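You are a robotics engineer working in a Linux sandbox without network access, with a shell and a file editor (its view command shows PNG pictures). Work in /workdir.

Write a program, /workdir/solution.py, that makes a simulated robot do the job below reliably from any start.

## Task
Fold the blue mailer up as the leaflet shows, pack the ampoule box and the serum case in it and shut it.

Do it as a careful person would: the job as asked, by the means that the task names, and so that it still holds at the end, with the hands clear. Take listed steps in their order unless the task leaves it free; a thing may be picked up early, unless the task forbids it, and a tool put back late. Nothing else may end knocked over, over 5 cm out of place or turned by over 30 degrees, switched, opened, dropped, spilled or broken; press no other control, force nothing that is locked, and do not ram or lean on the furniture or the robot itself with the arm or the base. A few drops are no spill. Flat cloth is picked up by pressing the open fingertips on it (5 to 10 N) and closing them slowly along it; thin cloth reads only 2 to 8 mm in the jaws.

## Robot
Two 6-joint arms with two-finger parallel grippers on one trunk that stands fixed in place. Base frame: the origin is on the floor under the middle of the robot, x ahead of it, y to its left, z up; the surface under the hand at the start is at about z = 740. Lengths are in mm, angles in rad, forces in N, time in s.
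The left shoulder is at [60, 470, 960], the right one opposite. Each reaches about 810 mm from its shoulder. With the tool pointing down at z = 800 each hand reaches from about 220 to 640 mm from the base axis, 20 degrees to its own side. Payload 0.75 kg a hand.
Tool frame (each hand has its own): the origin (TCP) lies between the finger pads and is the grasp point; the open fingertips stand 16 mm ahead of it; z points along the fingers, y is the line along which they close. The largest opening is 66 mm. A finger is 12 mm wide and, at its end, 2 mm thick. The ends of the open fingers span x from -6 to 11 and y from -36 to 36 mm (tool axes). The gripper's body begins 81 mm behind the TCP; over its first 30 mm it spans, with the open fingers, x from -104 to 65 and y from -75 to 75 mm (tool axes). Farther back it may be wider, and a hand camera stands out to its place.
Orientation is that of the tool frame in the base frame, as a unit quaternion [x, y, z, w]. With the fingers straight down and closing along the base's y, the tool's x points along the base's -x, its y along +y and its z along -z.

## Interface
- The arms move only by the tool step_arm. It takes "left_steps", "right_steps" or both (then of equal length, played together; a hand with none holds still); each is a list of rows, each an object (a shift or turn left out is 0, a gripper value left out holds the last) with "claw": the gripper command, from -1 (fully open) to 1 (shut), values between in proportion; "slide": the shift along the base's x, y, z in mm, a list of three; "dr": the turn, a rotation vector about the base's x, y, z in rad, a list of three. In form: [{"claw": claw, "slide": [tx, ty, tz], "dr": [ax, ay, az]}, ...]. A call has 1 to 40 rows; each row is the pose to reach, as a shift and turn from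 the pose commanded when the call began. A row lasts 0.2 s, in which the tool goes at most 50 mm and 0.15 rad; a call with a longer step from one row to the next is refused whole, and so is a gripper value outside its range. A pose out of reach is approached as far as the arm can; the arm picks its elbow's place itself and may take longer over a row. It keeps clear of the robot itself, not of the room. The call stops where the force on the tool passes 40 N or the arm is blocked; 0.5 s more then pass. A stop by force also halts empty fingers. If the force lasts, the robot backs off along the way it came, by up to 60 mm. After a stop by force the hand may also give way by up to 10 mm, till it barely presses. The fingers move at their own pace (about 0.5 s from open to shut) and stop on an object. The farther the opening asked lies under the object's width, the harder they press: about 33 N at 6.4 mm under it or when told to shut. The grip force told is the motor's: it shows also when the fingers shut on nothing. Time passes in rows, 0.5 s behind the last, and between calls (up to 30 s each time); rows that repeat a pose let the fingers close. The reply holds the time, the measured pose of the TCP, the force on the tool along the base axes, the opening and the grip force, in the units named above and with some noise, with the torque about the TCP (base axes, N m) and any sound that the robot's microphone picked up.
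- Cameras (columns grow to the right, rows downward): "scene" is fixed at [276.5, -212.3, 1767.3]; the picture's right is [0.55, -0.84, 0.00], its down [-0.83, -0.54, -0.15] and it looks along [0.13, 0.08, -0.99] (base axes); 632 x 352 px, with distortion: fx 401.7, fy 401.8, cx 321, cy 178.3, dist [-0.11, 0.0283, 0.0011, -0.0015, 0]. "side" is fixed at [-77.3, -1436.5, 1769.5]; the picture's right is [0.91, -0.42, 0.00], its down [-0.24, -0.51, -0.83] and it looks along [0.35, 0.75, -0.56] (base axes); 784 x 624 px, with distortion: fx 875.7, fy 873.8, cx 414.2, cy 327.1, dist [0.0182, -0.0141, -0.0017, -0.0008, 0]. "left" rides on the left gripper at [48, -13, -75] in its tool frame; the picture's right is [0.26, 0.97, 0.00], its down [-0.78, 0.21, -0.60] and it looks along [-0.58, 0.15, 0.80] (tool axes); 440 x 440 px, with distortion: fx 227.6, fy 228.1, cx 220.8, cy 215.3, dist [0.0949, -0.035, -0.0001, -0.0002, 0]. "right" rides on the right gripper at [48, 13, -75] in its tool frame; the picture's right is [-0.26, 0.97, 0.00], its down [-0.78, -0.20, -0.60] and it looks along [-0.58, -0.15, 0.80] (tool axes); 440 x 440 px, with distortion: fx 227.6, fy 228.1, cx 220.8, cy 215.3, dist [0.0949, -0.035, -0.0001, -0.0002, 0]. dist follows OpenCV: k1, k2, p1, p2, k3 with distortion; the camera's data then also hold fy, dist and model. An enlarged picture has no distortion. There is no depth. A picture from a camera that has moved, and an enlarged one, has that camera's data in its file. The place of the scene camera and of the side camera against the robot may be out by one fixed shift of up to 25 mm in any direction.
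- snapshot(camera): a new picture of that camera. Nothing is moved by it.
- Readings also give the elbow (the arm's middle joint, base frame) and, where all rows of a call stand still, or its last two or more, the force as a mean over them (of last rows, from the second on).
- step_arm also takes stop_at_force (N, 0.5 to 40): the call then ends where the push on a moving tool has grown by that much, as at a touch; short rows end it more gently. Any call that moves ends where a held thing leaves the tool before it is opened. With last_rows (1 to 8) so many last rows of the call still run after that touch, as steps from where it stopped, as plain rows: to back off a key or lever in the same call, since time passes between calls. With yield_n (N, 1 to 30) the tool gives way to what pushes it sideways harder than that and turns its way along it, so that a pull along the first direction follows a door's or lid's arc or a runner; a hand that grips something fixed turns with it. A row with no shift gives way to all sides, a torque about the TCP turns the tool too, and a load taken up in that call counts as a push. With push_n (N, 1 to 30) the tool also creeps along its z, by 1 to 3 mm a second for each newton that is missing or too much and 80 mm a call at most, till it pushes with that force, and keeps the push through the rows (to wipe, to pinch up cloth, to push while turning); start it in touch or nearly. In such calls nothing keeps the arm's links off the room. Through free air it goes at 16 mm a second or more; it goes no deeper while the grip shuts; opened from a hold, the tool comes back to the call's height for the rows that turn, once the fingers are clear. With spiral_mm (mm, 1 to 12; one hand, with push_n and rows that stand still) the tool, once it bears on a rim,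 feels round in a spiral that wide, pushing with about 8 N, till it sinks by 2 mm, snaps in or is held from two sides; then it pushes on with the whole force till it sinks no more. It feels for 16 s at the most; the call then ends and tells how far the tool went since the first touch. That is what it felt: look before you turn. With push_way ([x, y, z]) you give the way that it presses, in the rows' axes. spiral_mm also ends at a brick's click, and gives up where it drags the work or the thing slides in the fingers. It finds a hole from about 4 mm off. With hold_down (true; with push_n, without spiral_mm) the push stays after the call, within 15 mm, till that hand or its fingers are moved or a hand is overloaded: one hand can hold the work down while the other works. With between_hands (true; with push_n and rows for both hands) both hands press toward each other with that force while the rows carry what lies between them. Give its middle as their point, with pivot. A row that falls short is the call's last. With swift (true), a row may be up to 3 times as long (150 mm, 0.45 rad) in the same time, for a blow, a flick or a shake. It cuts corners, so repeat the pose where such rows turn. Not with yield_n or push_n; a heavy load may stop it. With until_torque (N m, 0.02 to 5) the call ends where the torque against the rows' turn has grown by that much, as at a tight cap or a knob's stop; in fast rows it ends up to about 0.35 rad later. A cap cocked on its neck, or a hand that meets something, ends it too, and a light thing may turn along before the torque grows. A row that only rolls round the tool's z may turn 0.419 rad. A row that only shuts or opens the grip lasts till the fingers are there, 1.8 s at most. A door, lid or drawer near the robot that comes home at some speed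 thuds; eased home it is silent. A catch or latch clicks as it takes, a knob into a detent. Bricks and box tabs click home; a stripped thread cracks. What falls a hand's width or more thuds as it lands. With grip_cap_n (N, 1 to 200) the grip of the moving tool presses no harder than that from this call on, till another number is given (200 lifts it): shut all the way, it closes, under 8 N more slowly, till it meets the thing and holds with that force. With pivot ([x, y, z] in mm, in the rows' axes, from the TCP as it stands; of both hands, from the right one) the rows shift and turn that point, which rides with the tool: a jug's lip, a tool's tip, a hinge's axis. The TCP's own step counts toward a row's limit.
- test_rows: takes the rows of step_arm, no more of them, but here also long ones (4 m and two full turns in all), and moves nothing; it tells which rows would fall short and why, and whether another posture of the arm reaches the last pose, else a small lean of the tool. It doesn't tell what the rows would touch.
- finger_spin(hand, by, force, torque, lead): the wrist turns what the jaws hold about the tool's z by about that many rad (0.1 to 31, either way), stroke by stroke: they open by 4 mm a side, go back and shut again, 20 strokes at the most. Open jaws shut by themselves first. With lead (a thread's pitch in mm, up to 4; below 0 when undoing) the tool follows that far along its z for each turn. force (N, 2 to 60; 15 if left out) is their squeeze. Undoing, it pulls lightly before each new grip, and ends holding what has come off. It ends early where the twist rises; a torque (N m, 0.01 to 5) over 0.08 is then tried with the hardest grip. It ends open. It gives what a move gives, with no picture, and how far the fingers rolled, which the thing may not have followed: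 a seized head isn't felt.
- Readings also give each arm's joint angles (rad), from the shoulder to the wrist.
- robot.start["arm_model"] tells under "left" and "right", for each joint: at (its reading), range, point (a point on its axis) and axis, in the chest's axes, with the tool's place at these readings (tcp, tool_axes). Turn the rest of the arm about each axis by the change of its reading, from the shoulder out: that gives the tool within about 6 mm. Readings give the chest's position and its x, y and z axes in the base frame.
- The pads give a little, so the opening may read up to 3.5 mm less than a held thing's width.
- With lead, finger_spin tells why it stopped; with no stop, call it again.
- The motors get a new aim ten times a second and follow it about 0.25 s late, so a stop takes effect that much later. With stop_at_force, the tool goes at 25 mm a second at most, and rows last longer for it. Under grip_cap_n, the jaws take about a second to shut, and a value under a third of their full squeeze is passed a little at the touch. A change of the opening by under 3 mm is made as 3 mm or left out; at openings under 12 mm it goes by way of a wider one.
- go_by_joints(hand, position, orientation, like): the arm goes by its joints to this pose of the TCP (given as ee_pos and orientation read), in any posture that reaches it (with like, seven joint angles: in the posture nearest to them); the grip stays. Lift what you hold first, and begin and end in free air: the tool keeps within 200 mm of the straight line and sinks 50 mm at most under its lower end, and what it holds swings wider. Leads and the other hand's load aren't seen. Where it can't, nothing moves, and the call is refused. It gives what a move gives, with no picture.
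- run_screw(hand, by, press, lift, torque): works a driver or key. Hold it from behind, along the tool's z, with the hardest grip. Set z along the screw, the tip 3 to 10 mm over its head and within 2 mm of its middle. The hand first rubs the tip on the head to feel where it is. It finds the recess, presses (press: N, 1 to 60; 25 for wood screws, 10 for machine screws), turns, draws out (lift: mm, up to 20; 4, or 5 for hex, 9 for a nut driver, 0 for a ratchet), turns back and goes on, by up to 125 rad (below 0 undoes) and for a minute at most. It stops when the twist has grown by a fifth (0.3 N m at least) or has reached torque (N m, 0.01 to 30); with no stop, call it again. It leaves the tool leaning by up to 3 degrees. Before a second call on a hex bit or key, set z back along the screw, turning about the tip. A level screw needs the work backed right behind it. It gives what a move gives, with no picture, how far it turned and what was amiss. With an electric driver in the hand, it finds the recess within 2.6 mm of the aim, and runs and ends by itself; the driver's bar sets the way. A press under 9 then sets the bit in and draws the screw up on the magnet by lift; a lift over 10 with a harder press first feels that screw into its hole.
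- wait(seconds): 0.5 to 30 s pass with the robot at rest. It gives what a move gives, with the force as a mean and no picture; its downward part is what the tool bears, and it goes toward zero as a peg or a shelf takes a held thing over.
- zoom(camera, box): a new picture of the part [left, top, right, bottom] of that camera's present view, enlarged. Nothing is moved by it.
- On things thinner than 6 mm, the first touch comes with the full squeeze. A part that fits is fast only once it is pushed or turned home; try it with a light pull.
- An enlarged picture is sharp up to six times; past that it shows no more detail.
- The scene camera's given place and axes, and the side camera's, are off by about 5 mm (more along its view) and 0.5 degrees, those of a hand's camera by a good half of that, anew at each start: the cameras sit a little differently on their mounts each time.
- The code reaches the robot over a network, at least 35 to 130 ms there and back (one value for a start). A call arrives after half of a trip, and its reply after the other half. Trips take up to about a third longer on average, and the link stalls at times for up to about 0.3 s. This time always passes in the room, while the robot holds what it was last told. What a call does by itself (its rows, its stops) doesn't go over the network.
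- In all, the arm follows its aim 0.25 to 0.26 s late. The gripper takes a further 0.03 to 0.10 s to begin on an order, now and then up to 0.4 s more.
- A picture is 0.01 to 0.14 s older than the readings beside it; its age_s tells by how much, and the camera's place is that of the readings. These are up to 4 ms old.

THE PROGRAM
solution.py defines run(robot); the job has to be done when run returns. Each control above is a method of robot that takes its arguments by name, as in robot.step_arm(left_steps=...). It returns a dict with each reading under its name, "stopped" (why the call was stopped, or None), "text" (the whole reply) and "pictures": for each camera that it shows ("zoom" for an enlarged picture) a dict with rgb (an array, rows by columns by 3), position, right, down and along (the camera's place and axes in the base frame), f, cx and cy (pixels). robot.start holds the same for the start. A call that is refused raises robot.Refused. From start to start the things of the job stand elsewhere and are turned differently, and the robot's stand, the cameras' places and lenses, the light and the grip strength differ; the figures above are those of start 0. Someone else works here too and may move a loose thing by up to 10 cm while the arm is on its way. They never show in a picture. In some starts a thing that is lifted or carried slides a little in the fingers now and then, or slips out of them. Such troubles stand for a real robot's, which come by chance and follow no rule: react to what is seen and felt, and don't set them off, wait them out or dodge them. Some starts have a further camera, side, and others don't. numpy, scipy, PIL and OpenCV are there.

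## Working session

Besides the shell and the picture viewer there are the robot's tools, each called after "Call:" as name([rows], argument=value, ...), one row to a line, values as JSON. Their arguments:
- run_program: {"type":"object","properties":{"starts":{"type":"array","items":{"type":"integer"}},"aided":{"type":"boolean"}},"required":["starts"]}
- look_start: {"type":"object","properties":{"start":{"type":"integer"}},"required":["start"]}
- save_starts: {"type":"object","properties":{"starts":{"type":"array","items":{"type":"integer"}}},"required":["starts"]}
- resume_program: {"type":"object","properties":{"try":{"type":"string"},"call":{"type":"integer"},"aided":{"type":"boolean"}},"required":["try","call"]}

Start 0 reads:
time: 0.0
left_ee_pos: [290.3, -4.6, 1044.4]
left_orientation: [0.001, 1.0, 0.007, -0.003]
left_wrist_force: [0.6, -1.6, 1.4]
left_ft_torque: [0.06, 0.0, 0.02]
left_opening: 65.9
left_finger_force: 0.2
left_joint angles: [1.119, 0.773, 0.0, 0.417, 0.0, 1.967, 1.117]
left_elbow: [170.0, 243.1, 1133.1]
right_ee_pos: [405.2, -357.9, 971.4]
right_orientation: [-0.001, 1.0, -0.002, -0.004]
right_wrist_force: [0.6, 0.8, -1.1]
right_ft_torque: [-0.02, 0.01, 0.0]
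right_opening: 65.9
right_finger_force: 0.2
right_joint angles: [0.314, 0.059, 0.0, 1.798, 0.0, 1.293, 0.311]
right_elbow: [133.0, -446.0, 1256.1]
chest position: [0.1, -0.2, 960.0]
chest axes: [[1.0, 0.0, 0.0], [0.0, 1.0, 0.0], [0.0, 0.0, 1.0]]
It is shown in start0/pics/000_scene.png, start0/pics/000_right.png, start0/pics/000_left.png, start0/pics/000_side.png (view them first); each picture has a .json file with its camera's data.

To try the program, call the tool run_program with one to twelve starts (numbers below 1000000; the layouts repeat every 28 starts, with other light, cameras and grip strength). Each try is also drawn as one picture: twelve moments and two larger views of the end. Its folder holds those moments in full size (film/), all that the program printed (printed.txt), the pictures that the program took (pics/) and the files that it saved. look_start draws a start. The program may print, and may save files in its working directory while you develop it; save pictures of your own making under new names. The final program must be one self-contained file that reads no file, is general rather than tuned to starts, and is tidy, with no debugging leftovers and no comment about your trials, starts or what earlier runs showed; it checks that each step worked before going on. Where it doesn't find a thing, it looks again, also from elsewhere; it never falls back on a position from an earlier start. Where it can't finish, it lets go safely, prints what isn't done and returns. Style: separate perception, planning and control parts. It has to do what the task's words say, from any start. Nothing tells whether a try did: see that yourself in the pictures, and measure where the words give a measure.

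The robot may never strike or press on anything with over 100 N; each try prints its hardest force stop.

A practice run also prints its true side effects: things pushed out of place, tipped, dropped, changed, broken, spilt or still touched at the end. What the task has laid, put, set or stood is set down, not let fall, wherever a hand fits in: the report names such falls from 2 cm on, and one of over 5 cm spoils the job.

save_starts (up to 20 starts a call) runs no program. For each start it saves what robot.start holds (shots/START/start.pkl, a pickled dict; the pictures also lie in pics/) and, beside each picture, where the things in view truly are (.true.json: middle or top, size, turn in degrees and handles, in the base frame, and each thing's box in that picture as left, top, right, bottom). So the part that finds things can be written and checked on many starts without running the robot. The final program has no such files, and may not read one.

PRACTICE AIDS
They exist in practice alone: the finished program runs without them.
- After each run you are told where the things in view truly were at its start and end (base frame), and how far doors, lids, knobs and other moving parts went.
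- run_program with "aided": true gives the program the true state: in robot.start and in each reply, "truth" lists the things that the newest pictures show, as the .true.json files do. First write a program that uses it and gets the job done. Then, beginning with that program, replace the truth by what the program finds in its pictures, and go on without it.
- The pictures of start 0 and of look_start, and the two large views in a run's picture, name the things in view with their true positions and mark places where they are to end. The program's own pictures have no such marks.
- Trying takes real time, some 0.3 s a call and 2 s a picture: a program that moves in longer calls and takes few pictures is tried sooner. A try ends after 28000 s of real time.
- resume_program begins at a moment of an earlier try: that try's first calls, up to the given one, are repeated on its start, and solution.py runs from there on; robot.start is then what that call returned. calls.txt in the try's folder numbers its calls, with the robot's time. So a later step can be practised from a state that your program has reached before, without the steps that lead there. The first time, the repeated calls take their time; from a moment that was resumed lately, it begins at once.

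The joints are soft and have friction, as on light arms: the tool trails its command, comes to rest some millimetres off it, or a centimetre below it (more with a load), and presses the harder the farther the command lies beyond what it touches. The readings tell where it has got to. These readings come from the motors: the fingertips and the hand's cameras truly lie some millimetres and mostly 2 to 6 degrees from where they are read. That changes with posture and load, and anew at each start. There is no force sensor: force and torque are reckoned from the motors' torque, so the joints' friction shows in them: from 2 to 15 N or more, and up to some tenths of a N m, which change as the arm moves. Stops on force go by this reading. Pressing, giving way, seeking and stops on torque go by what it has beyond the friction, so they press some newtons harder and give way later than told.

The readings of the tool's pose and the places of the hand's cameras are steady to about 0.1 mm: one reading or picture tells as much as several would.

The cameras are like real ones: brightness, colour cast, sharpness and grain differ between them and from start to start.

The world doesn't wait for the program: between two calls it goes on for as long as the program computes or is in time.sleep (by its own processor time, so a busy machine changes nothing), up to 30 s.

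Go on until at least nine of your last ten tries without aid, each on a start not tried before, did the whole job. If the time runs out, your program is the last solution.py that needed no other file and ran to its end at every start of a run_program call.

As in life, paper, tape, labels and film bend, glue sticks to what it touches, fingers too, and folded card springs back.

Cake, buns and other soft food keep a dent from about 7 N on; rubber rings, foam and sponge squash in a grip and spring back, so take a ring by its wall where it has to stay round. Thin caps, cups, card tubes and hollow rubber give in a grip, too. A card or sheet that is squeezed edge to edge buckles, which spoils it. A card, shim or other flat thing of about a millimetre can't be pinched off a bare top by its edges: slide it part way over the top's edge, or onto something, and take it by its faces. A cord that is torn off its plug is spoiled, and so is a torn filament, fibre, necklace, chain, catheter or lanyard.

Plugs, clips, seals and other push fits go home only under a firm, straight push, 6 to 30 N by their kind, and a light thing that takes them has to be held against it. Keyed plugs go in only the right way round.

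```bash
cd /workdir; ls -laR . | head -60; cat start0/pics/*.json; nproc; free -g; python3 -c "import cv2, numpy, scipy; print(cv2.__version__, numpy.__version__, scipy.__version__)"
```

```text
.:
total 16
drwxr-xr-x  4 agent agent 4096 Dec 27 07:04 .
drwxr-xr-x 22 root  root  4096 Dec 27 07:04 ..
drwxr-xr-x  2 agent agent 4096 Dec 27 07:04 pics
drwxr-xr-x  3 agent agent 4096 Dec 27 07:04 start0

./pics:
total 8
drwxr-xr-x 2 agent agent 4096 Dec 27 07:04 .
drwxr-xr-x 4 agent agent 4096 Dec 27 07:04 ..

./start0:
total 12
drwxr-xr-x 3 agent agent 4096 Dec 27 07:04 .
drwxr-xr-x 4 agent agent 4096 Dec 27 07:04 ..
drwxr-xr-x 2 agent agent 4096 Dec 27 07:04 pics

./start0/pics:
total 1504
drwxr-xr-x 2 agent agent   4096 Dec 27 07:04 .
drwxr-xr-x 3 agent agent   4096 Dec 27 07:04 ..
-rw-r--r-- 1 agent agent    275 Jan  1  1970 000_left.json
-rw-r--r-- 1 agent agent 302722 Jan  1  1970 000_left.png
-rw-r--r-- 1 agent agent    278 Jan  1  1970 000_right.json
-rw-r--r-- 1 agent agent 238483 Jan  1  1970 000_right.png
-rw-r--r-- 1 agent agent    273 Jan  1  1970 000_scene.json
-rw-r--r-- 1 agent agent 376212 Jan  1  1970 000_scene.png
-rw-r--r-- 1 agent agent    278 Jan  1  1970 000_side.json
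-rw-r--r-- 1 agent agent 590764 Jan  1  1970 000_side.png
{"position": [242.3, -18.2, 1119.3], "right": [-0.2551, 0.9668, 0.0153], "down": [0.7796, 0.1963, 0.5946], "along": [0.5719, 0.1636, -0.8038], "f": 227.6, "cx": 220.8, "cy": 215.3, "fy": 228.1, "dist": [0.0949, -0.035, -0.0001, -0.0002, 0], "model": "radial", "age_s": 0.027}{"position": [358.4, -346.3, 1046.5], "right": [0.2526, 0.9676, -0.0056], "down": [0.7813, -0.2005, 0.5911], "along": [0.5707, -0.1537, -0.8066], "f": 227.6, "cx": 220.8, "cy": 215.3, "fy": 228.1, "dist": [0.0949, -0.035, -0.0001, -0.0002, 0], "model": "radial", "age_s": 0.037}{"position": [276.5, -212.3, 1767.3], "right": [0.5457, -0.838, 0.0], "down": [-0.8281, -0.5393, -0.1532], "along": [0.1284, 0.0836, -0.9882], "f": 401.7, "cx": 321.0, "cy": 178.3, "fy": 401.8, "dist": [-0.11, 0.0283, 0.0011, -0.0015, 0], "model": "radial", "age_s": 0.053}{"position": [-77.3, -1436.5, 1769.5], "right": [0.9084, -0.4182, 0.0], "down": [-0.2361, -0.5129, -0.8253], "along": [0.3451, 0.7497, -0.5647], "f": 875.7, "cx": 414.2, "cy": 327.1, "fy": 873.8, "dist": [0.0182, -0.0141, -0.0017, -0.0008, 0], "model": "radial", "age_s": 0.087}2
               total        used        free      shared  buff/cache   available
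Mem:               3           0           3           0           0           3
Swap:              0           0           0
4.12.0 2.3.5 1.16.1
```

View /workdir/start0/pics/000_scene.png

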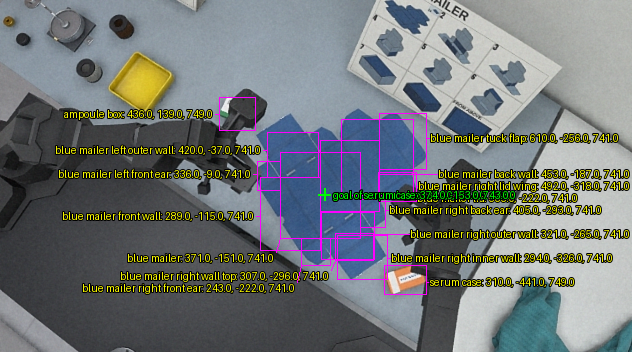

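View /workdir/start0/pics/000_side.png

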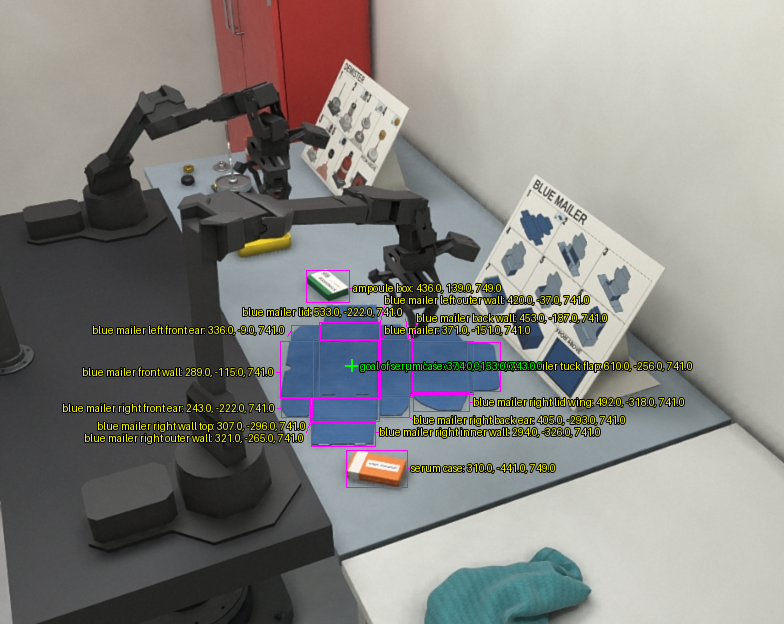

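View /workdir/start0/pics/000_left.png

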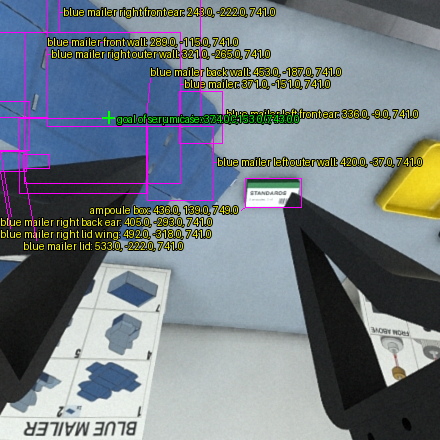

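View /workdir/start0/pics/000_right.png

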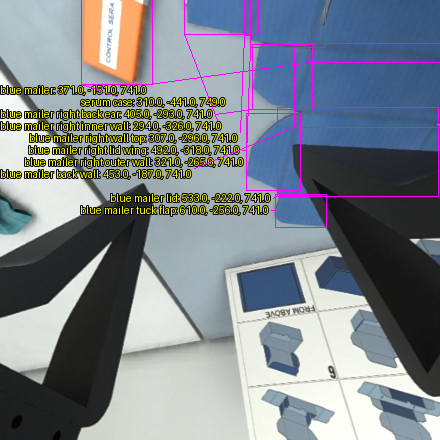

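Call:
save_starts(starts=[0,1,2,3,4,5,6,7,8,9,10,11,12,13])

```text
shots/0: start.pkl, pics/000_scene.true.json, pics/000_right.true.json, pics/000_left.true.json, pics/000_side.true.json
shots/1: start.pkl, pics/000_scene.true.json, pics/000_right.true.json, pics/000_left.true.json, pics/000_side.true.json
shots/2: start.pkl, pics/000_scene.true.json, pics/000_right.true.json, pics/000_left.true.json, pics/000_side.true.json
shots/3: start.pkl, pics/000_scene.true.json, pics/000_right.true.json, pics/000_left.true.json, pics/000_side.true.json
shots/4: start.pkl, pics/000_scene.true.json, pics/000_right.true.json, pics/000_left.true.json, pics/000_side.true.json
shots/5: start.pkl, pics/000_scene.true.json, pics/000_right.true.json, pics/000_left.true.json, pics/000_side.true.json
shots/6: start.pkl, pics/000_scene.true.json, pics/000_right.true.json, pics/000_left.true.json, pics/000_side.true.json
shots/7: start.pkl, pics/000_scene.true.json, pics/000_right.true.json, pics/000_left.true.json, pics/000_side.true.json
shots/8: start.pkl, pics/000_scene.true.json, pics/000_right.true.json, pics/000_left.true.json, pics/000_side.true.json
shots/9: start.pkl, pics/000_scene.true.json, pics/000_right.true.json, pics/000_left.true.json, pics/000_side.true.json
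shots/10: start.pkl, pics/000_scene.true.json, pics/000_right.true.json, pics/000_left.true.json, pics/000_side.true.json
shots/11: start.pkl, pics/000_scene.true.json, pics/000_right.true.json, pics/000_left.true.json, pics/000_side.true.json
shots/12: start.pkl, pics/000_scene.true.json, pics/000_right.true.json, pics/000_left.true.json, pics/000_side.true.json
shots/13: start.pkl, pics/000_scene.true.json, pics/000_right.true.json, pics/000_left.true.json, pics/000_side.true.json
```

```bash
cd /workdir; cat > solution.py <<'EOF'
import numpy as np, cv2, pickle
def run(robot):
    print({k:v for k,v in robot.start.items() if k!='pictures'})
    print([m for m in dir(robot) if not m.startswith('__')])
    r=robot.zoom(camera='side', box=[460,160,680,410])
    print(r['text'])
    r=robot.zoom(camera='scene', box=[340,0,570,160])
    r=robot.zoom(camera='scene', box=[345,0,460,90])
    r=robot.zoom(camera='scene', box=[420,10,540,100])
    r=robot.zoom(camera='scene', box=[400,60,540,160])
    r=robot.zoom(camera='scene', box=[345,40,460,130])
    r=robot.zoom(camera='scene', box=[240,100,440,290])
    r=robot.zoom(camera='side', box=[260,290,520,470])
    print({k:(v if k!='rgb' else v.shape) for k,v in r['pictures']['zoom'].items()})
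EOF
```

```text
(no output)
```

Call:
run_program(starts=[0], aided=true)

```text
start 0: the program ran to its end; ended at 1 s after 8 calls; force stops 0; side effects: none; picture: runs/002_start0/film.png
truly, at the start (base frame, mm): blue mailer middle [371.0, -151.0, 741.0], turned -114.0 degrees; ampoule box middle [436.0, 139.0, 749.0], turned 101.0 degrees; blue mailer inside top [374.0, -153.0, 743.0], turned -114.0 degrees; serum case middle [310.0, -441.0, 749.0], turned 141.0 degrees; blue mailer right back ear middle [405.0, -293.0, 741.0], turned to 0.0 degrees (shut 90.0, open 0.0); blue mailer right lid wing middle [492.0, -318.0, 741.0], turned to 0.0 degrees (shut 90.0, open 0.0); blue mailer right inner wall middle [294.0, -326.0, 741.0], turned to 0.0 degrees (shut 90.0, open 0.0); blue mailer right wall top middle [307.0, -296.0, 741.0], turned to 0.0 degrees (shut 90.0, open 0.0); blue mailer right outer wall middle [321.0, -265.0, 741.0], turned to -0.0 degrees (shut 90.0, open 0.0); blue mailer back wall middle [453.0, -187.0, 741.0], turned to -0.0 degrees (shut 90.0, open 0.0); blue mailer lid middle [533.0, -222.0, 741.0], turned to -0.0 degrees (shut 90.0, open 0.0); blue mailer left front ear middle [336.0, -9.0, 741.0], turned to -0.0 degrees (shut 90.0, open 0.0); blue mailer right front ear middle [243.0, -222.0, 741.0], turned to -0.0 degrees (shut 90.0, open 0.0); blue mailer front wall middle [289.0, -115.0, 741.0], turned to 0.0 degrees (shut 90.0, open 0.0); blue mailer tuck flap middle [610.0, -256.0, 741.0], turned to -0.0 degrees (shut 90.0, open 0.0); blue mailer left outer wall middle [420.0, -37.0, 741.0], turned to -0.0 degrees (shut 90.0, open 0.0)
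truly, at the end (base frame, mm): blue mailer middle [371.0, -151.0, 741.0], turned -114.0 degrees; ampoule box middle [436.0, 139.0, 749.0], turned 101.0 degrees; blue mailer inside top [374.0, -153.0, 743.0], turned -114.0 degrees; serum case middle [310.0, -441.0, 749.0], turned 141.0 degrees; blue mailer right back ear middle [405.0, -293.0, 741.0], turned to 0.0 degrees (shut 90.0, open 0.0); blue mailer right lid wing middle [492.0, -318.0, 741.0], turned to 0.0 degrees (shut 90.0, open 0.0); blue mailer right inner wall middle [294.0, -326.0, 741.0], turned to 0.0 degrees (shut 90.0, open 0.0); blue mailer right wall top middle [307.0, -296.0, 741.0], turned to 0.0 degrees (shut 90.0, open 0.0); blue mailer right outer wall middle [321.0, -265.0, 741.0], turned to -0.0 degrees (shut 90.0, open 0.0); blue mailer back wall middle [453.0, -187.0, 741.0], turned to -0.0 degrees (shut 90.0, open 0.0); blue mailer lid middle [533.0, -222.0, 741.0], turned to -0.0 degrees (shut 90.0, open 0.0); blue mailer left front ear middle [336.0, -9.0, 741.0], turned to -0.0 degrees (shut 90.0, open 0.0); blue mailer right front ear middle [243.0, -222.0, 741.0], turned to -0.0 degrees (shut 90.0, open 0.0); blue mailer front wall middle [289.0, -115.0, 741.0], turned to 0.0 degrees (shut 90.0, open 0.0); blue mailer tuck flap middle [610.0, -256.0, 741.0], turned to -0.0 degrees (shut 90.0, open 0.0); blue mailer left outer wall middle [420.0, -37.0, 741.0], turned to -0.0 degrees (shut 90.0, open 0.0)
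truly, parts that move: blue mailer right back ear turns from 90 (shut) to 0 (open) degrees: 0 at the start, 0 to 0 on the way, 0 at the end; blue mailer right lid wing turns from 90 (shut) to 0 (open) degrees: 0 at the start, 0 to 0 on the way, 0 at the end; blue mailer right inner wall turns from 90 (shut) to 0 (open) degrees: 0 at the start, 0 to 0 on the way, 0 at the end; blue mailer right wall top turns from 90 (shut) to 0 (open) degrees: 0 at the start, 0 to 0 on the way, 0 at the end; blue mailer right outer wall turns from 90 (shut) to 0 (open) degrees: -0 at the start, -0 to -0 on the way, -0 at the end; blue mailer back wall turns from 90 (shut) to 0 (open) degrees: -0 at the start, -0 to -0 on the way, -0 at the end; blue mailer lid turns from 90 (shut) to 0 (open) degrees: -0 at the start, -0 to -0 on the way, -0 at the end; blue mailer left front ear turns from 90 (shut) to 0 (open) degrees: -0 at the start, -0 to -0 on the way, -0 at the end
 741.0], 'now': -0.0, 'shut_open': [90.0, 0.0]}, {'name': 'blue mailer front wall', 'centre': [289.0, -115.0, 741.0], 'moves': 'turns', 'axis': [0.4, 0.92, 0.0], 'pivot': [316.0, -128.0, 741.0], 'now': 0.0, 'shut_open': [90.0, 0.0]}, {'name': 'blue mailer tuck flap', 'centre': [610.0, -256.0, 741.0], 'handles': [[628.0, -263.0, 741.0]], 'moves': 'turns', 'axis': [-0.4, -0.92, 0.0], 'pivot': [586.0, -245.0, 741.0], 'now': -0.0, 'shut_open': [90.0, 0.0]}, {'name': 'blue mailer left outer wall', 'centre': [420.0, -37.0, 741.0], 'moves': 'turns', 'axis': [0.92, -0.4, 0.0], 'pivot': [408.0, -66.0, 741.0], 'now': -0.0, 'shut_open': [90.0, 0.0]}], 'arm_model': {'left': {'at': [1.11876, 0.77336, 0.0, 0.41783, 0.0007, 1.96664, 1.11614], 'range': [[-3.05433, 3.05433], [-1.81514, 1.22173], [0.0, 0.0], [0.03491, 3.10669], [-3.05433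, 3.05433], [-1.8326, 2.19911], [-3.05433, 3.05433]], 'point': [[60.0, 470.0, -48.0], [60.0, 470.0, 0.0], [60.0, 470.0, 0.0], [170.1, 243.2, 173.1], [251.3, 76.0, 247.2], [291.9, -7.5, 284.2], [291.0, -6.0, 179.5]], 'axis': [[0.0, 0.0, -1.0], [0.8996, 0.4368, 0.0], [0.0, 0.0, 0.0], [0.8996, 0.4368, 0.0], [-0.4057, 0.8355, -0.3705], [0.8997, 0.4366, -0.0006], [0.0077, -0.0144, 0.9999]], 'slides': [False, False, False, False, False, False, False], 'tcp': [290.4, -4.6, 84.5], 'tool_axes': [[-1.0, 0.002, 0.0069], [0.0021, 0.9999, 0.0143], [-0.0069, 0.0143, -0.9999]]}, 'right': {'at': [0.31416, 0.05917, 0.0, 1.79839, -0.00017, 1.29399, 0.31102], 'range': [[-3.05433, 3.05433], [-1.81514, 1.22173], [0.0, 0.0], [0.03491, 3.10669], [-3.05433, 3.05433], [-1.8326, 2.19911], [-3.05433, 3.05433]], 'point': [[60.0, -470.0, -48.1], [60.0, -470.0, 0.0], [60.0, -470.0, 0.0], [133.4, -446.1, 296.0], [315.9, -386.9, 239.4], [407.1, -357.2, 211.1], [406.1, -357.6, 106.3]], 'axis': [[0.0, 0.0, 1.0], [-0.309, 0.9511, 0.0], [0.0, 0.0, 0.0], [-0.309, 0.9511, 0.0], [0.9122, 0.2964, -0.2829], [-0.3091, 0.951, -0.0002], [-0.0095, -0.0033, -0.9999]], 'slides': [False, False, False, False, False, False, False], 'tcp': [405.3, -357.9, 11.4], 'tool_axes': [[-1.0, -0.0025, 0.0087], [-0.0025, 1.0, -0.0033], [-0.0087, -0.0033, -1.0]]}}}
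['Refused', '_answer', '_n', 'start']
2.52 times; it has an f, cx and cy of its own
{'position': array([  -77.3, -1436.5,  1769.5]), 'right': array([ 0.9084, -0.4182,  0.    ]), 'down': array([-0.2361, -0.5129, -0.8253]), 'along': array([ 0.3451,  0.7497, -0.5647]), 'f': 2641.2, 'cx': 464.6, 'cy': 154.9, 'age_s': 0.065, 'rgb': (630, 784, 3)}
```

```bash
cd /workdir; ls -R runs | head -60; cat runs/002_start0/calls.txt; python3 - <<'EOF'
import json
for t in json.load(open('shots/0/pics/000_side.true.json')) if isinstance(json.load(open('shots/0/pics/000_side.true.json')),list) else [json.load(open('shots/0/pics/000_side.true.json'))]:
    print(t)
EOF
```

```text
runs:
002_start0

runs/002_start0:
calls.txt
film
film.png
pics
printed.txt
solution.py

runs/002_start0/film:
00_0s.png
01_0s.png
02_0s.png
03_0s.png
04_0s.png
05_0s.png
06_1s.png
07_1s.png
08_1s.png
09_1s.png
10_1s.png
11_1s.png

runs/002_start0/pics:
000_left.json
000_left.png
000_right.json
000_right.png
000_scene.json
000_scene.png
000_side.json
000_side.png
001_zoom.json
001_zoom.png
002_zoom.json
002_zoom.png
003_zoom.json
003_zoom.png
004_zoom.json
004_zoom.png
005_zoom.json
005_zoom.png
006_zoom.json
006_zoom.png
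007_zoom.json
007_zoom.png
008_zoom.json
008_zoom.png
1 0.1 s zoom
2 0.1 s zoom
3 0.2 s zoom
4 0.3 s zoom
5 0.3 s zoom
6 0.4 s zoom
7 0.5 s zoom
8 0.5 s zoom
{'time_s': 0.0, 'things': [{'name': 'blue mailer', 'centre': [371.0, -151.0, 741.0], 'size': [186.0, 118.0, 3.0], 'yaw': -114.0, 'tilt': 0, 'foot_top_z': [740.0, 743.0], 'box': [313, 339, 380, 398]}, {'name': 'ampoule box', 'centre': [436.0, 139.0, 749.0], 'size': [95.0, 52.0, 18.0], 'yaw': 101.0, 'tilt': 0, 'foot_top_z': [740.0, 758.0], 'box': [306, 270, 349, 302]}, {'name': 'blue mailer inside', 'top': [374.0, -153.0, 743.0], 'size': [142.0, 91.0], 'yaw': -114.0}, {'name': 'serum case', 'centre': [310.0, -441.0, 749.0], 'size': [91.0, 51.0, 18.0], 'yaw': 141.0, 'tilt': 0, 'foot_top_z': [740.0, 758.0], 'box': [346, 450, 407, 487]}, {'name': 'blue mailer right back ear', 'centre': [405.0, -293.0, 741.0], 'handles': [[393.0, -310.0, 741.0]], 'moves': 'turns', 'axis': [-0.92, 0.4, 0.0], 'pivot': [417.0, -270.0, 741.0], 'now': 0.0, 'shut_open': [90.0, 0.0], 'box': [379, 395, 409, 417]}, {'name': 'blue mailer right lid wing', 'centre': [492.0, -318.0, 741.0], 'handles': [[495.0, -343.0, 741.0]], 'moves': 'turns', 'axis': [-0.92, 0.4, 0.0], 'pivot': [499.0, -297.0, 741.0], 'now': 0.0, 'shut_open': [90.0, 0.0], 'box': [413, 392, 469, 411]}, {'name': 'blue mailer right inner wall', 'centre': [294.0, -326.0, 741.0], 'handles': [[285.0, -347.0, 741.0]], 'moves': 'turns', 'axis': [-0.92, 0.4, 0.0], 'pivot': [306.0, -299.0, 741.0], 'now': 0.0, 'shut_open': [90.0, 0.0], 'box': [311, 421, 375, 446]}, {'name': 'blue mailer right wall top', 'centre': [307.0, -296.0, 741.0], 'moves': 'turns', 'axis': [-0.92, 0.4, 0.0], 'pivot': [309.0, -293.0, 741.0], 'now': 0.0, 'shut_open': [90.0, 0.0], 'box': [312, 419, 375, 422]}, {'name': 'blue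 mailer right outer wall', 'centre': [321.0, -265.0, 741.0], 'moves': 'turns', 'axis': [-0.92, 0.4, 0.0], 'pivot': [333.0, -237.0, 741.0], 'now': -0.0, 'shut_open': [90.0, 0.0], 'box': [310, 397, 379, 421]}, {'name': 'blue mailer back wall', 'centre': [453.0, -187.0, 741.0], 'moves': 'turns', 'axis': [-0.4, -0.92, 0.0], 'pivot': [425.0, -175.0, 741.0], 'now': -0.0, 'shut_open': [90.0, 0.0], 'box': [378, 339, 412, 397]}, {'name': 'blue mailer lid', 'centre': [533.0, -222.0, 741.0], 'moves': 'turns', 'axis': [-0.4, -0.92, 0.0], 'pivot': [481.0, -199.0, 741.0], 'now': -0.0, 'shut_open': [90.0, 0.0], 'box': [409, 341, 473, 394]}, {'name': 'blue mailer left front ear', 'centre': [336.0, -9.0, 741.0], 'handles': [[348.0, 8.0, 741.0]], 'moves': 'turns', 'axis': [0.92, -0.4, 0.0], 'pivot': [324.0, -33.0, 741.0], 'now': -0.0, 'shut_open': [90.0, 0.0], 'box': [291, 325, 320, 341]}, {'name': 'blue mailer right front ear', 'centre': [243.0, -222.0, 741.0], 'handles': [[239.0, -243.0, 741.0]], 'moves': 'turns', 'axis': [-0.92, 0.4, 0.0], 'pivot': [252.0, -197.0, 741.0], 'now': -0.0, 'shut_open': [90.0, 0.0], 'box': [281, 397, 312, 417]}, {'name': 'blue mailer front wall', 'centre': [289.0, -115.0, 741.0], 'moves': 'turns', 'axis': [0.4, 0.92, 0.0], 'pivot': [316.0, -128.0, 741.0], 'now': 0.0, 'shut_open': [90.0, 0.0], 'box': [280, 341, 319, 398]}, {'name': 'blue mailer tuck flap', 'centre': [610.0, -256.0, 741.0], 'handles': [[628.0, -263.0, 741.0]], 'moves': 'turns', 'axis': [-0.4, -0.92, 0.0], 'pivot': [586.0, -245.0, 741.0], 'now': -0.0, 'shut_open': [90.0, 0.0], 'box': [467, 342, 500, 391]}, {'name': 'blue mailer left outer wall', 'centre': [420.0, -37.0, 741.0], 'moves': 'turns', 'axis': [0.92, -0.4, 0.0], 'pivot': [408.0, -66.0, 741.0], 'now': -0.0, 'shut_open': [90.0, 0.0], 'box':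 [319, 322, 380, 340]}]}
```

View /workdir/runs/002_start0/pics/001_zoom.png

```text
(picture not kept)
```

View /workdir/runs/002_start0/pics/002_zoom.png

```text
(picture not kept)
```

View /workdir/runs/002_start0/pics/007_zoom.png

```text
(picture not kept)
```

View /workdir/runs/002_start0/pics/008_zoom.png

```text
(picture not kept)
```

```bash
cd /workdir; mkdir -p tmp; python3 - <<'EOF'
import cv2, numpy as np, json, pickle
im=cv2.imread('runs/002_start0/pics/001_zoom.png')
src=np.float32([[304,36],[631,273],[404,632],[131,349]])
dst=np.float32([[0,0],[1400,0],[1400,1100],[0,1100]])
cv2.imwrite('tmp/leaf.png',cv2.warpPerspective(im,cv2.getPerspectiveTransform(src,dst),(1400,1100),flags=cv2.INTER_CUBIC))
ims=[]
for s in range(12):
    d=pickle.load(open(f'shots/{s}/start.pkl','rb'))
    ims.append(d['pictures']['scene']['rgb'][:,:,::-1])
print([i.shape for i in ims])
ims=[cv2.resize(i,(632,352)) for i in ims]
cv2.imwrite('tmp/all.png',np.vstack([np.hstack(ims[i:i+3]) for i in range(0,12,3)]))
for s in range(14):
    d=pickle.load(open(f'shots/{s}/start.pkl','rb'))
    th={}
    for c in d['pictures']:
        for t in json.load(open(f'shots/{s}/pics/000_{c}.true.json'))['things']:
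            th[t['name']]=t
    print(s,list(d['pictures']),d['pictures']['scene']['position'],d['left_ee_pos'],d['right_ee_pos'], d['arm_model']['left']['point'][1], d['chest position'])
    for n in th:
        if 'moves' not in th[n]: print('   ',n,{k:v for k,v in th[n].items() if k in('centre','size','yaw','top')})
EOF
```

```text
[(352, 632, 3), (352, 632, 3), (352, 632, 3), (352, 632, 3), (352, 632, 3), (352, 632, 3), (352, 632, 3), (352, 632, 3), (352, 632, 3), (352, 632, 3), (352, 632, 3), (352, 632, 3)]
0 ['scene', 'right', 'left', 'side'] [ 276.5 -212.3 1767.3] [290.3, -4.6, 1044.4] [405.2, -357.9, 971.4] [60.0, 470.0, 0.0] [0.1, -0.2, 960.0]
    blue mailer {'centre': [371.0, -151.0, 741.0], 'size': [186.0, 118.0, 3.0], 'yaw': -114.0}
    ampoule box {'centre': [436.0, 139.0, 749.0], 'size': [95.0, 52.0, 18.0], 'yaw': 101.0}
    blue mailer inside {'top': [374.0, -153.0, 743.0], 'size': [142.0, 91.0], 'yaw': -114.0}
    serum case {'centre': [310.0, -441.0, 749.0], 'size': [91.0, 51.0, 18.0], 'yaw': 141.0}
1 ['scene', 'right', 'left', 'side'] [  18.3 -438.2 2079. ] [353.7, 18.7, 1024.1] [377.0, -362.3, 1053.9] [60.0, 470.0, 0.0] [0.0, -0.0, 960.0]
    blue mailer {'centre': [380.0, -159.0, 741.0], 'size': [186.0, 118.0, 3.0], 'yaw': -94.0}
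    ampoule box {'centre': [359.0, 198.0, 749.0], 'size': [95.0, 52.0, 18.0], 'yaw': 43.0}
    blue mailer inside {'top': [384.0, -160.0, 743.0], 'size': [142.0, 91.0], 'yaw': -94.0}
    serum case {'centre': [412.0, -496.0, 749.0], 'size': [91.0, 51.0, 18.0], 'yaw': 93.0}
2 ['scene', 'right', 'left', 'side'] [ 223.2 -215.1 1764.3] [286.0, -44.4, 943.2] [337.3, -476.0, 1025.7] [60.0, 470.0, 0.0] [0.1, -0.1, 959.9]
    blue mailer {'centre': [336.0, -222.0, 741.0], 'size': [186.0, 118.0, 3.0], 'yaw': -57.0}
    ampoule box {'centre': [390.0, 78.0, 749.0], 'size': [95.0, 52.0, 18.0], 'yaw': -21.0}
    blue mailer inside {'top': [339.0, -220.0, 743.0], 'size': [142.0, 91.0], 'yaw': -57.0}
    serum case {'centre': [243.0, -462.0, 749.0], 'size': [91.0, 51.0, 18.0], 'yaw': 47.0}
3 ['scene', 'right', 'left', 'side'] [ 272.5 -297.6 1770.4] [289.2, 6.2, 944.5] [339.1, -454.6, 1014.4] [60.0, 470.0, 0.0] [0.0, 0.1, 959.9]
    blue mailer {'centre': [347.0, -172.0, 741.0], 'size': [186.0, 118.0, 3.0], 'yaw': -93.0}
    ampoule box {'centre': [290.0, 148.0, 749.0], 'size': [95.0, 52.0, 18.0], 'yaw': -17.0}
    blue mailer inside {'top': [351.0, -172.0, 743.0], 'size': [142.0, 91.0], 'yaw': -93.0}
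    serum case {'centre': [419.0, -503.0, 749.0], 'size': [91.0, 51.0, 18.0], 'yaw': -91.0}
4 ['scene', 'right', 'left', 'side'] [ 242.4 -218.3 1758.9] [289.2, -7.5, 1000.0] [389.8, -364.3, 1025.9] [60.0, 470.0, 0.0] [-0.0, -0.1, 960.1]
    blue mailer {'centre': [302.0, -129.0, 741.0], 'size': [186.0, 118.0, 3.0], 'yaw': -106.0}
    ampoule box {'centre': [429.0, 147.0, 749.0], 'size': [95.0, 52.0, 18.0], 'yaw': -157.0}
    blue mailer inside {'top': [306.0, -131.0, 743.0], 'size': [142.0, 91.0], 'yaw': -106.0}
    serum case {'centre': [283.0, -424.0, 749.0], 'size': [91.0, 51.0, 18.0], 'yaw': 45.0}
5 ['scene', 'right', 'left', 'side'] [ 122.7   -4.6 1893. ] [409.4, 558.1, 934.8] [354.2, -470.2, 1049.2] [60.0, 470.0, 0.0] [-0.1, -0.1, 960.1]
    blue mailer {'centre': [320.0, -214.0, 741.0], 'size': [186.0, 118.0, 3.0], 'yaw': -108.0}
    ampoule box {'centre': [419.0, 75.0, 749.0], 'size': [95.0, 52.0, 18.0], 'yaw': -22.0}
    blue mailer inside {'top': [324.0, -215.0, 743.0], 'size': [142.0, 91.0], 'yaw': -108.0}
    serum case {'centre': [373.0, -468.0, 749.0], 'size': [91.0, 51.0, 18.0], 'yaw': 77.0}
    clogged element {'centre': [410.0, 510.0, 762.0], 'size': [52.0, 52.0, 44.0], 'yaw': -90.0}
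    element {'centre': [260.0, 505.0, 762.0], 'size': [52.0, 52.0, 44.0], 'yaw': -90.0}
    demister leaflet {'centre': [659.0, 580.0, 873.0], 'size': [420.0, 193.0, 265.0], 'yaw': -90.0}
    filter dome {'centre': [450.0, 800.0, 790.0], 'size': [84.0, 84.0, 100.0], 'yaw': -90.0}
    scrap tray {'centre': [310.0, 360.0, 755.0], 'size': [130.0, 130.0, 30.0], 'yaw': -90.0}
    clamp plate {'centre': [340.0, 820.0, 747.0], 'size': [50.0, 50.0, 14.0], 'yaw': -90.0}
6 ['scene', 'right', 'left', 'side'] [ 258.5 -253.8 1765.1] [287.7, 36.3, 1039.4] [421.0, -273.1, 987.1] [60.0, 470.0, 0.0] [0.1, -0.1, 959.8]
    blue mailer {'centre': [376.0, -97.0, 741.0], 'size': [186.0, 118.0, 3.0], 'yaw': -110.0}
    ampoule box {'centre': [589.0, 214.0, 749.0], 'size': [95.0, 52.0, 18.0], 'yaw': 48.0}
    blue mailer inside {'top': [380.0, -98.0, 743.0], 'size': [142.0, 91.0], 'yaw': -110.0}
    serum case {'centre': [449.0, -469.0, 749.0], 'size': [91.0, 51.0, 18.0], 'yaw': -168.0}
7 ['scene', 'right', 'left', 'side'] [  86.5 -246.3 1714.9] [289.8, 8.4, 1041.3] [452.6, -367.6, 999.8] [60.0, 470.0, 0.0] [0.1, 0.1, 960.0]
    blue mailer {'centre': [385.0, -115.0, 741.0], 'size': [186.0, 118.0, 3.0], 'yaw': -121.0}
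    ampoule box {'centre': [299.0, 147.0, 749.0], 'size': [95.0, 52.0, 18.0], 'yaw': 164.0}
    blue mailer inside {'top': [389.0, -117.0, 743.0], 'size': [142.0, 91.0], 'yaw': -121.0}
    serum case {'centre': [404.0, -445.0, 749.0], 'size': [91.0, 51.0, 18.0], 'yaw': -10.0}
8 ['scene', 'right', 'left', 'side'] [ 111.3   90.6 1728.2] [349.6, 56.7, 1026.6] [434.6, -407.6, 989.2] [60.0, 470.0, 0.0] [0.0, -0.0, 959.9]
    blue mailer {'centre': [329.0, -122.0, 741.0], 'size': [186.0, 118.0, 3.0], 'yaw': -62.0}
    ampoule box {'centre': [495.0, 206.0, 749.0], 'size': [95.0, 52.0, 18.0], 'yaw': 63.0}
    blue mailer inside {'top': [332.0, -120.0, 743.0], 'size': [142.0, 91.0], 'yaw': -62.0}
    serum case {'centre': [298.0, -428.0, 749.0], 'size': [91.0, 51.0, 18.0], 'yaw': -44.0}
9 ['scene', 'right', 'left', 'side'] [  49.  -299.  1756.9] [281.2, 71.8, 1065.9] [468.9, -374.1, 991.7] [60.0, 470.0, 0.0] [-0.1, -0.1, 959.9]
    blue mailer {'centre': [317.0, -41.0, 741.0], 'size': [186.0, 118.0, 3.0], 'yaw': -78.0}
    ampoule box {'centre': [319.0, 277.0, 749.0], 'size': [95.0, 52.0, 18.0], 'yaw': 74.0}
    blue mailer inside {'top': [321.0, -40.0, 743.0], 'size': [142.0, 91.0], 'yaw': -78.0}
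    serum case {'centre': [299.0, -442.0, 749.0], 'size': [91.0, 51.0, 18.0], 'yaw': -84.0}
10 ['scene', 'right', 'left', 'side'] [ 339.5 -270.8 1772.3] [287.9, -27.6, 944.3] [306.8, -325.7, 970.9] [60.0, 470.0, 0.0] [0.1, 0.0, 960.1]
    blue mailer {'centre': [352.0, -152.0, 741.0], 'size': [186.0, 118.0, 3.0], 'yaw': -123.0}
    ampoule box {'centre': [391.0, 184.0, 749.0], 'size': [95.0, 52.0, 18.0], 'yaw': -124.0}
    blue mailer inside {'top': [355.0, -155.0, 743.0], 'size': [142.0, 91.0], 'yaw': -123.0}
    serum case {'centre': [310.0, -488.0, 749.0], 'size': [91.0, 51.0, 18.0], 'yaw': -152.0}
11 ['scene', 'right', 'left', 'side'] [ 175.4 -210.5 1791.6] [286.7, 44.1, 1061.4] [419.0, -339.4, 1004.9] [60.0, 470.0, 0.0] [-0.1, -0.1, 959.9]
    blue mailer {'centre': [295.0, -108.0, 741.0], 'size': [186.0, 118.0, 3.0], 'yaw': -109.0}
    ampoule box {'centre': [254.0, 234.0, 749.0], 'size': [95.0, 52.0, 18.0], 'yaw': 105.0}
    blue mailer inside {'top': [299.0, -109.0, 743.0], 'size': [142.0, 91.0], 'yaw': -109.0}
    serum case {'centre': [324.0, -427.0, 749.0], 'size': [91.0, 51.0, 18.0], 'yaw': 139.0}
12 ['scene', 'right', 'left', 'side'] [ 195.1 -249.3 1761.9] [353.9, 19.9, 1007.8] [341.5, -308.3, 1026.7] [60.0, 470.0, 0.0] [0.0, 0.1, 960.0]
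    blue mailer {'centre': [369.0, -140.0, 741.0], 'size': [186.0, 118.0, 3.0], 'yaw': -109.0}
    ampoule box {'centre': [396.0, 194.0, 749.0], 'size': [95.0, 52.0, 18.0], 'yaw': -37.0}
    blue mailer inside {'top': [373.0, -141.0, 743.0], 'size': [142.0, 91.0], 'yaw': -109.0}
    serum case {'centre': [448.0, -485.0, 749.0], 'size': [91.0, 51.0, 18.0], 'yaw': 6.0}
13 ['scene', 'right', 'left', 'side'] [ 223.9 -354.3 1735.6] [289.1, -5.8, 944.0] [308.3, -338.6, 1006.6] [60.0, 470.0, 0.0] [-0.1, 0.1, 959.9]
    blue mailer {'centre': [320.0, -132.0, 741.0], 'size': [186.0, 118.0, 3.0], 'yaw': -72.0}
    ampoule box {'centre': [444.0, 123.0, 749.0], 'size': [95.0, 52.0, 18.0], 'yaw': 30.0}
    blue mailer inside {'top': [324.0, -130.0, 743.0], 'size': [142.0, 91.0], 'yaw': -72.0}
    serum case {'centre': [308.0, -434.0, 749.0], 'size': [91.0, 51.0, 18.0], 'yaw': 149.0}
```

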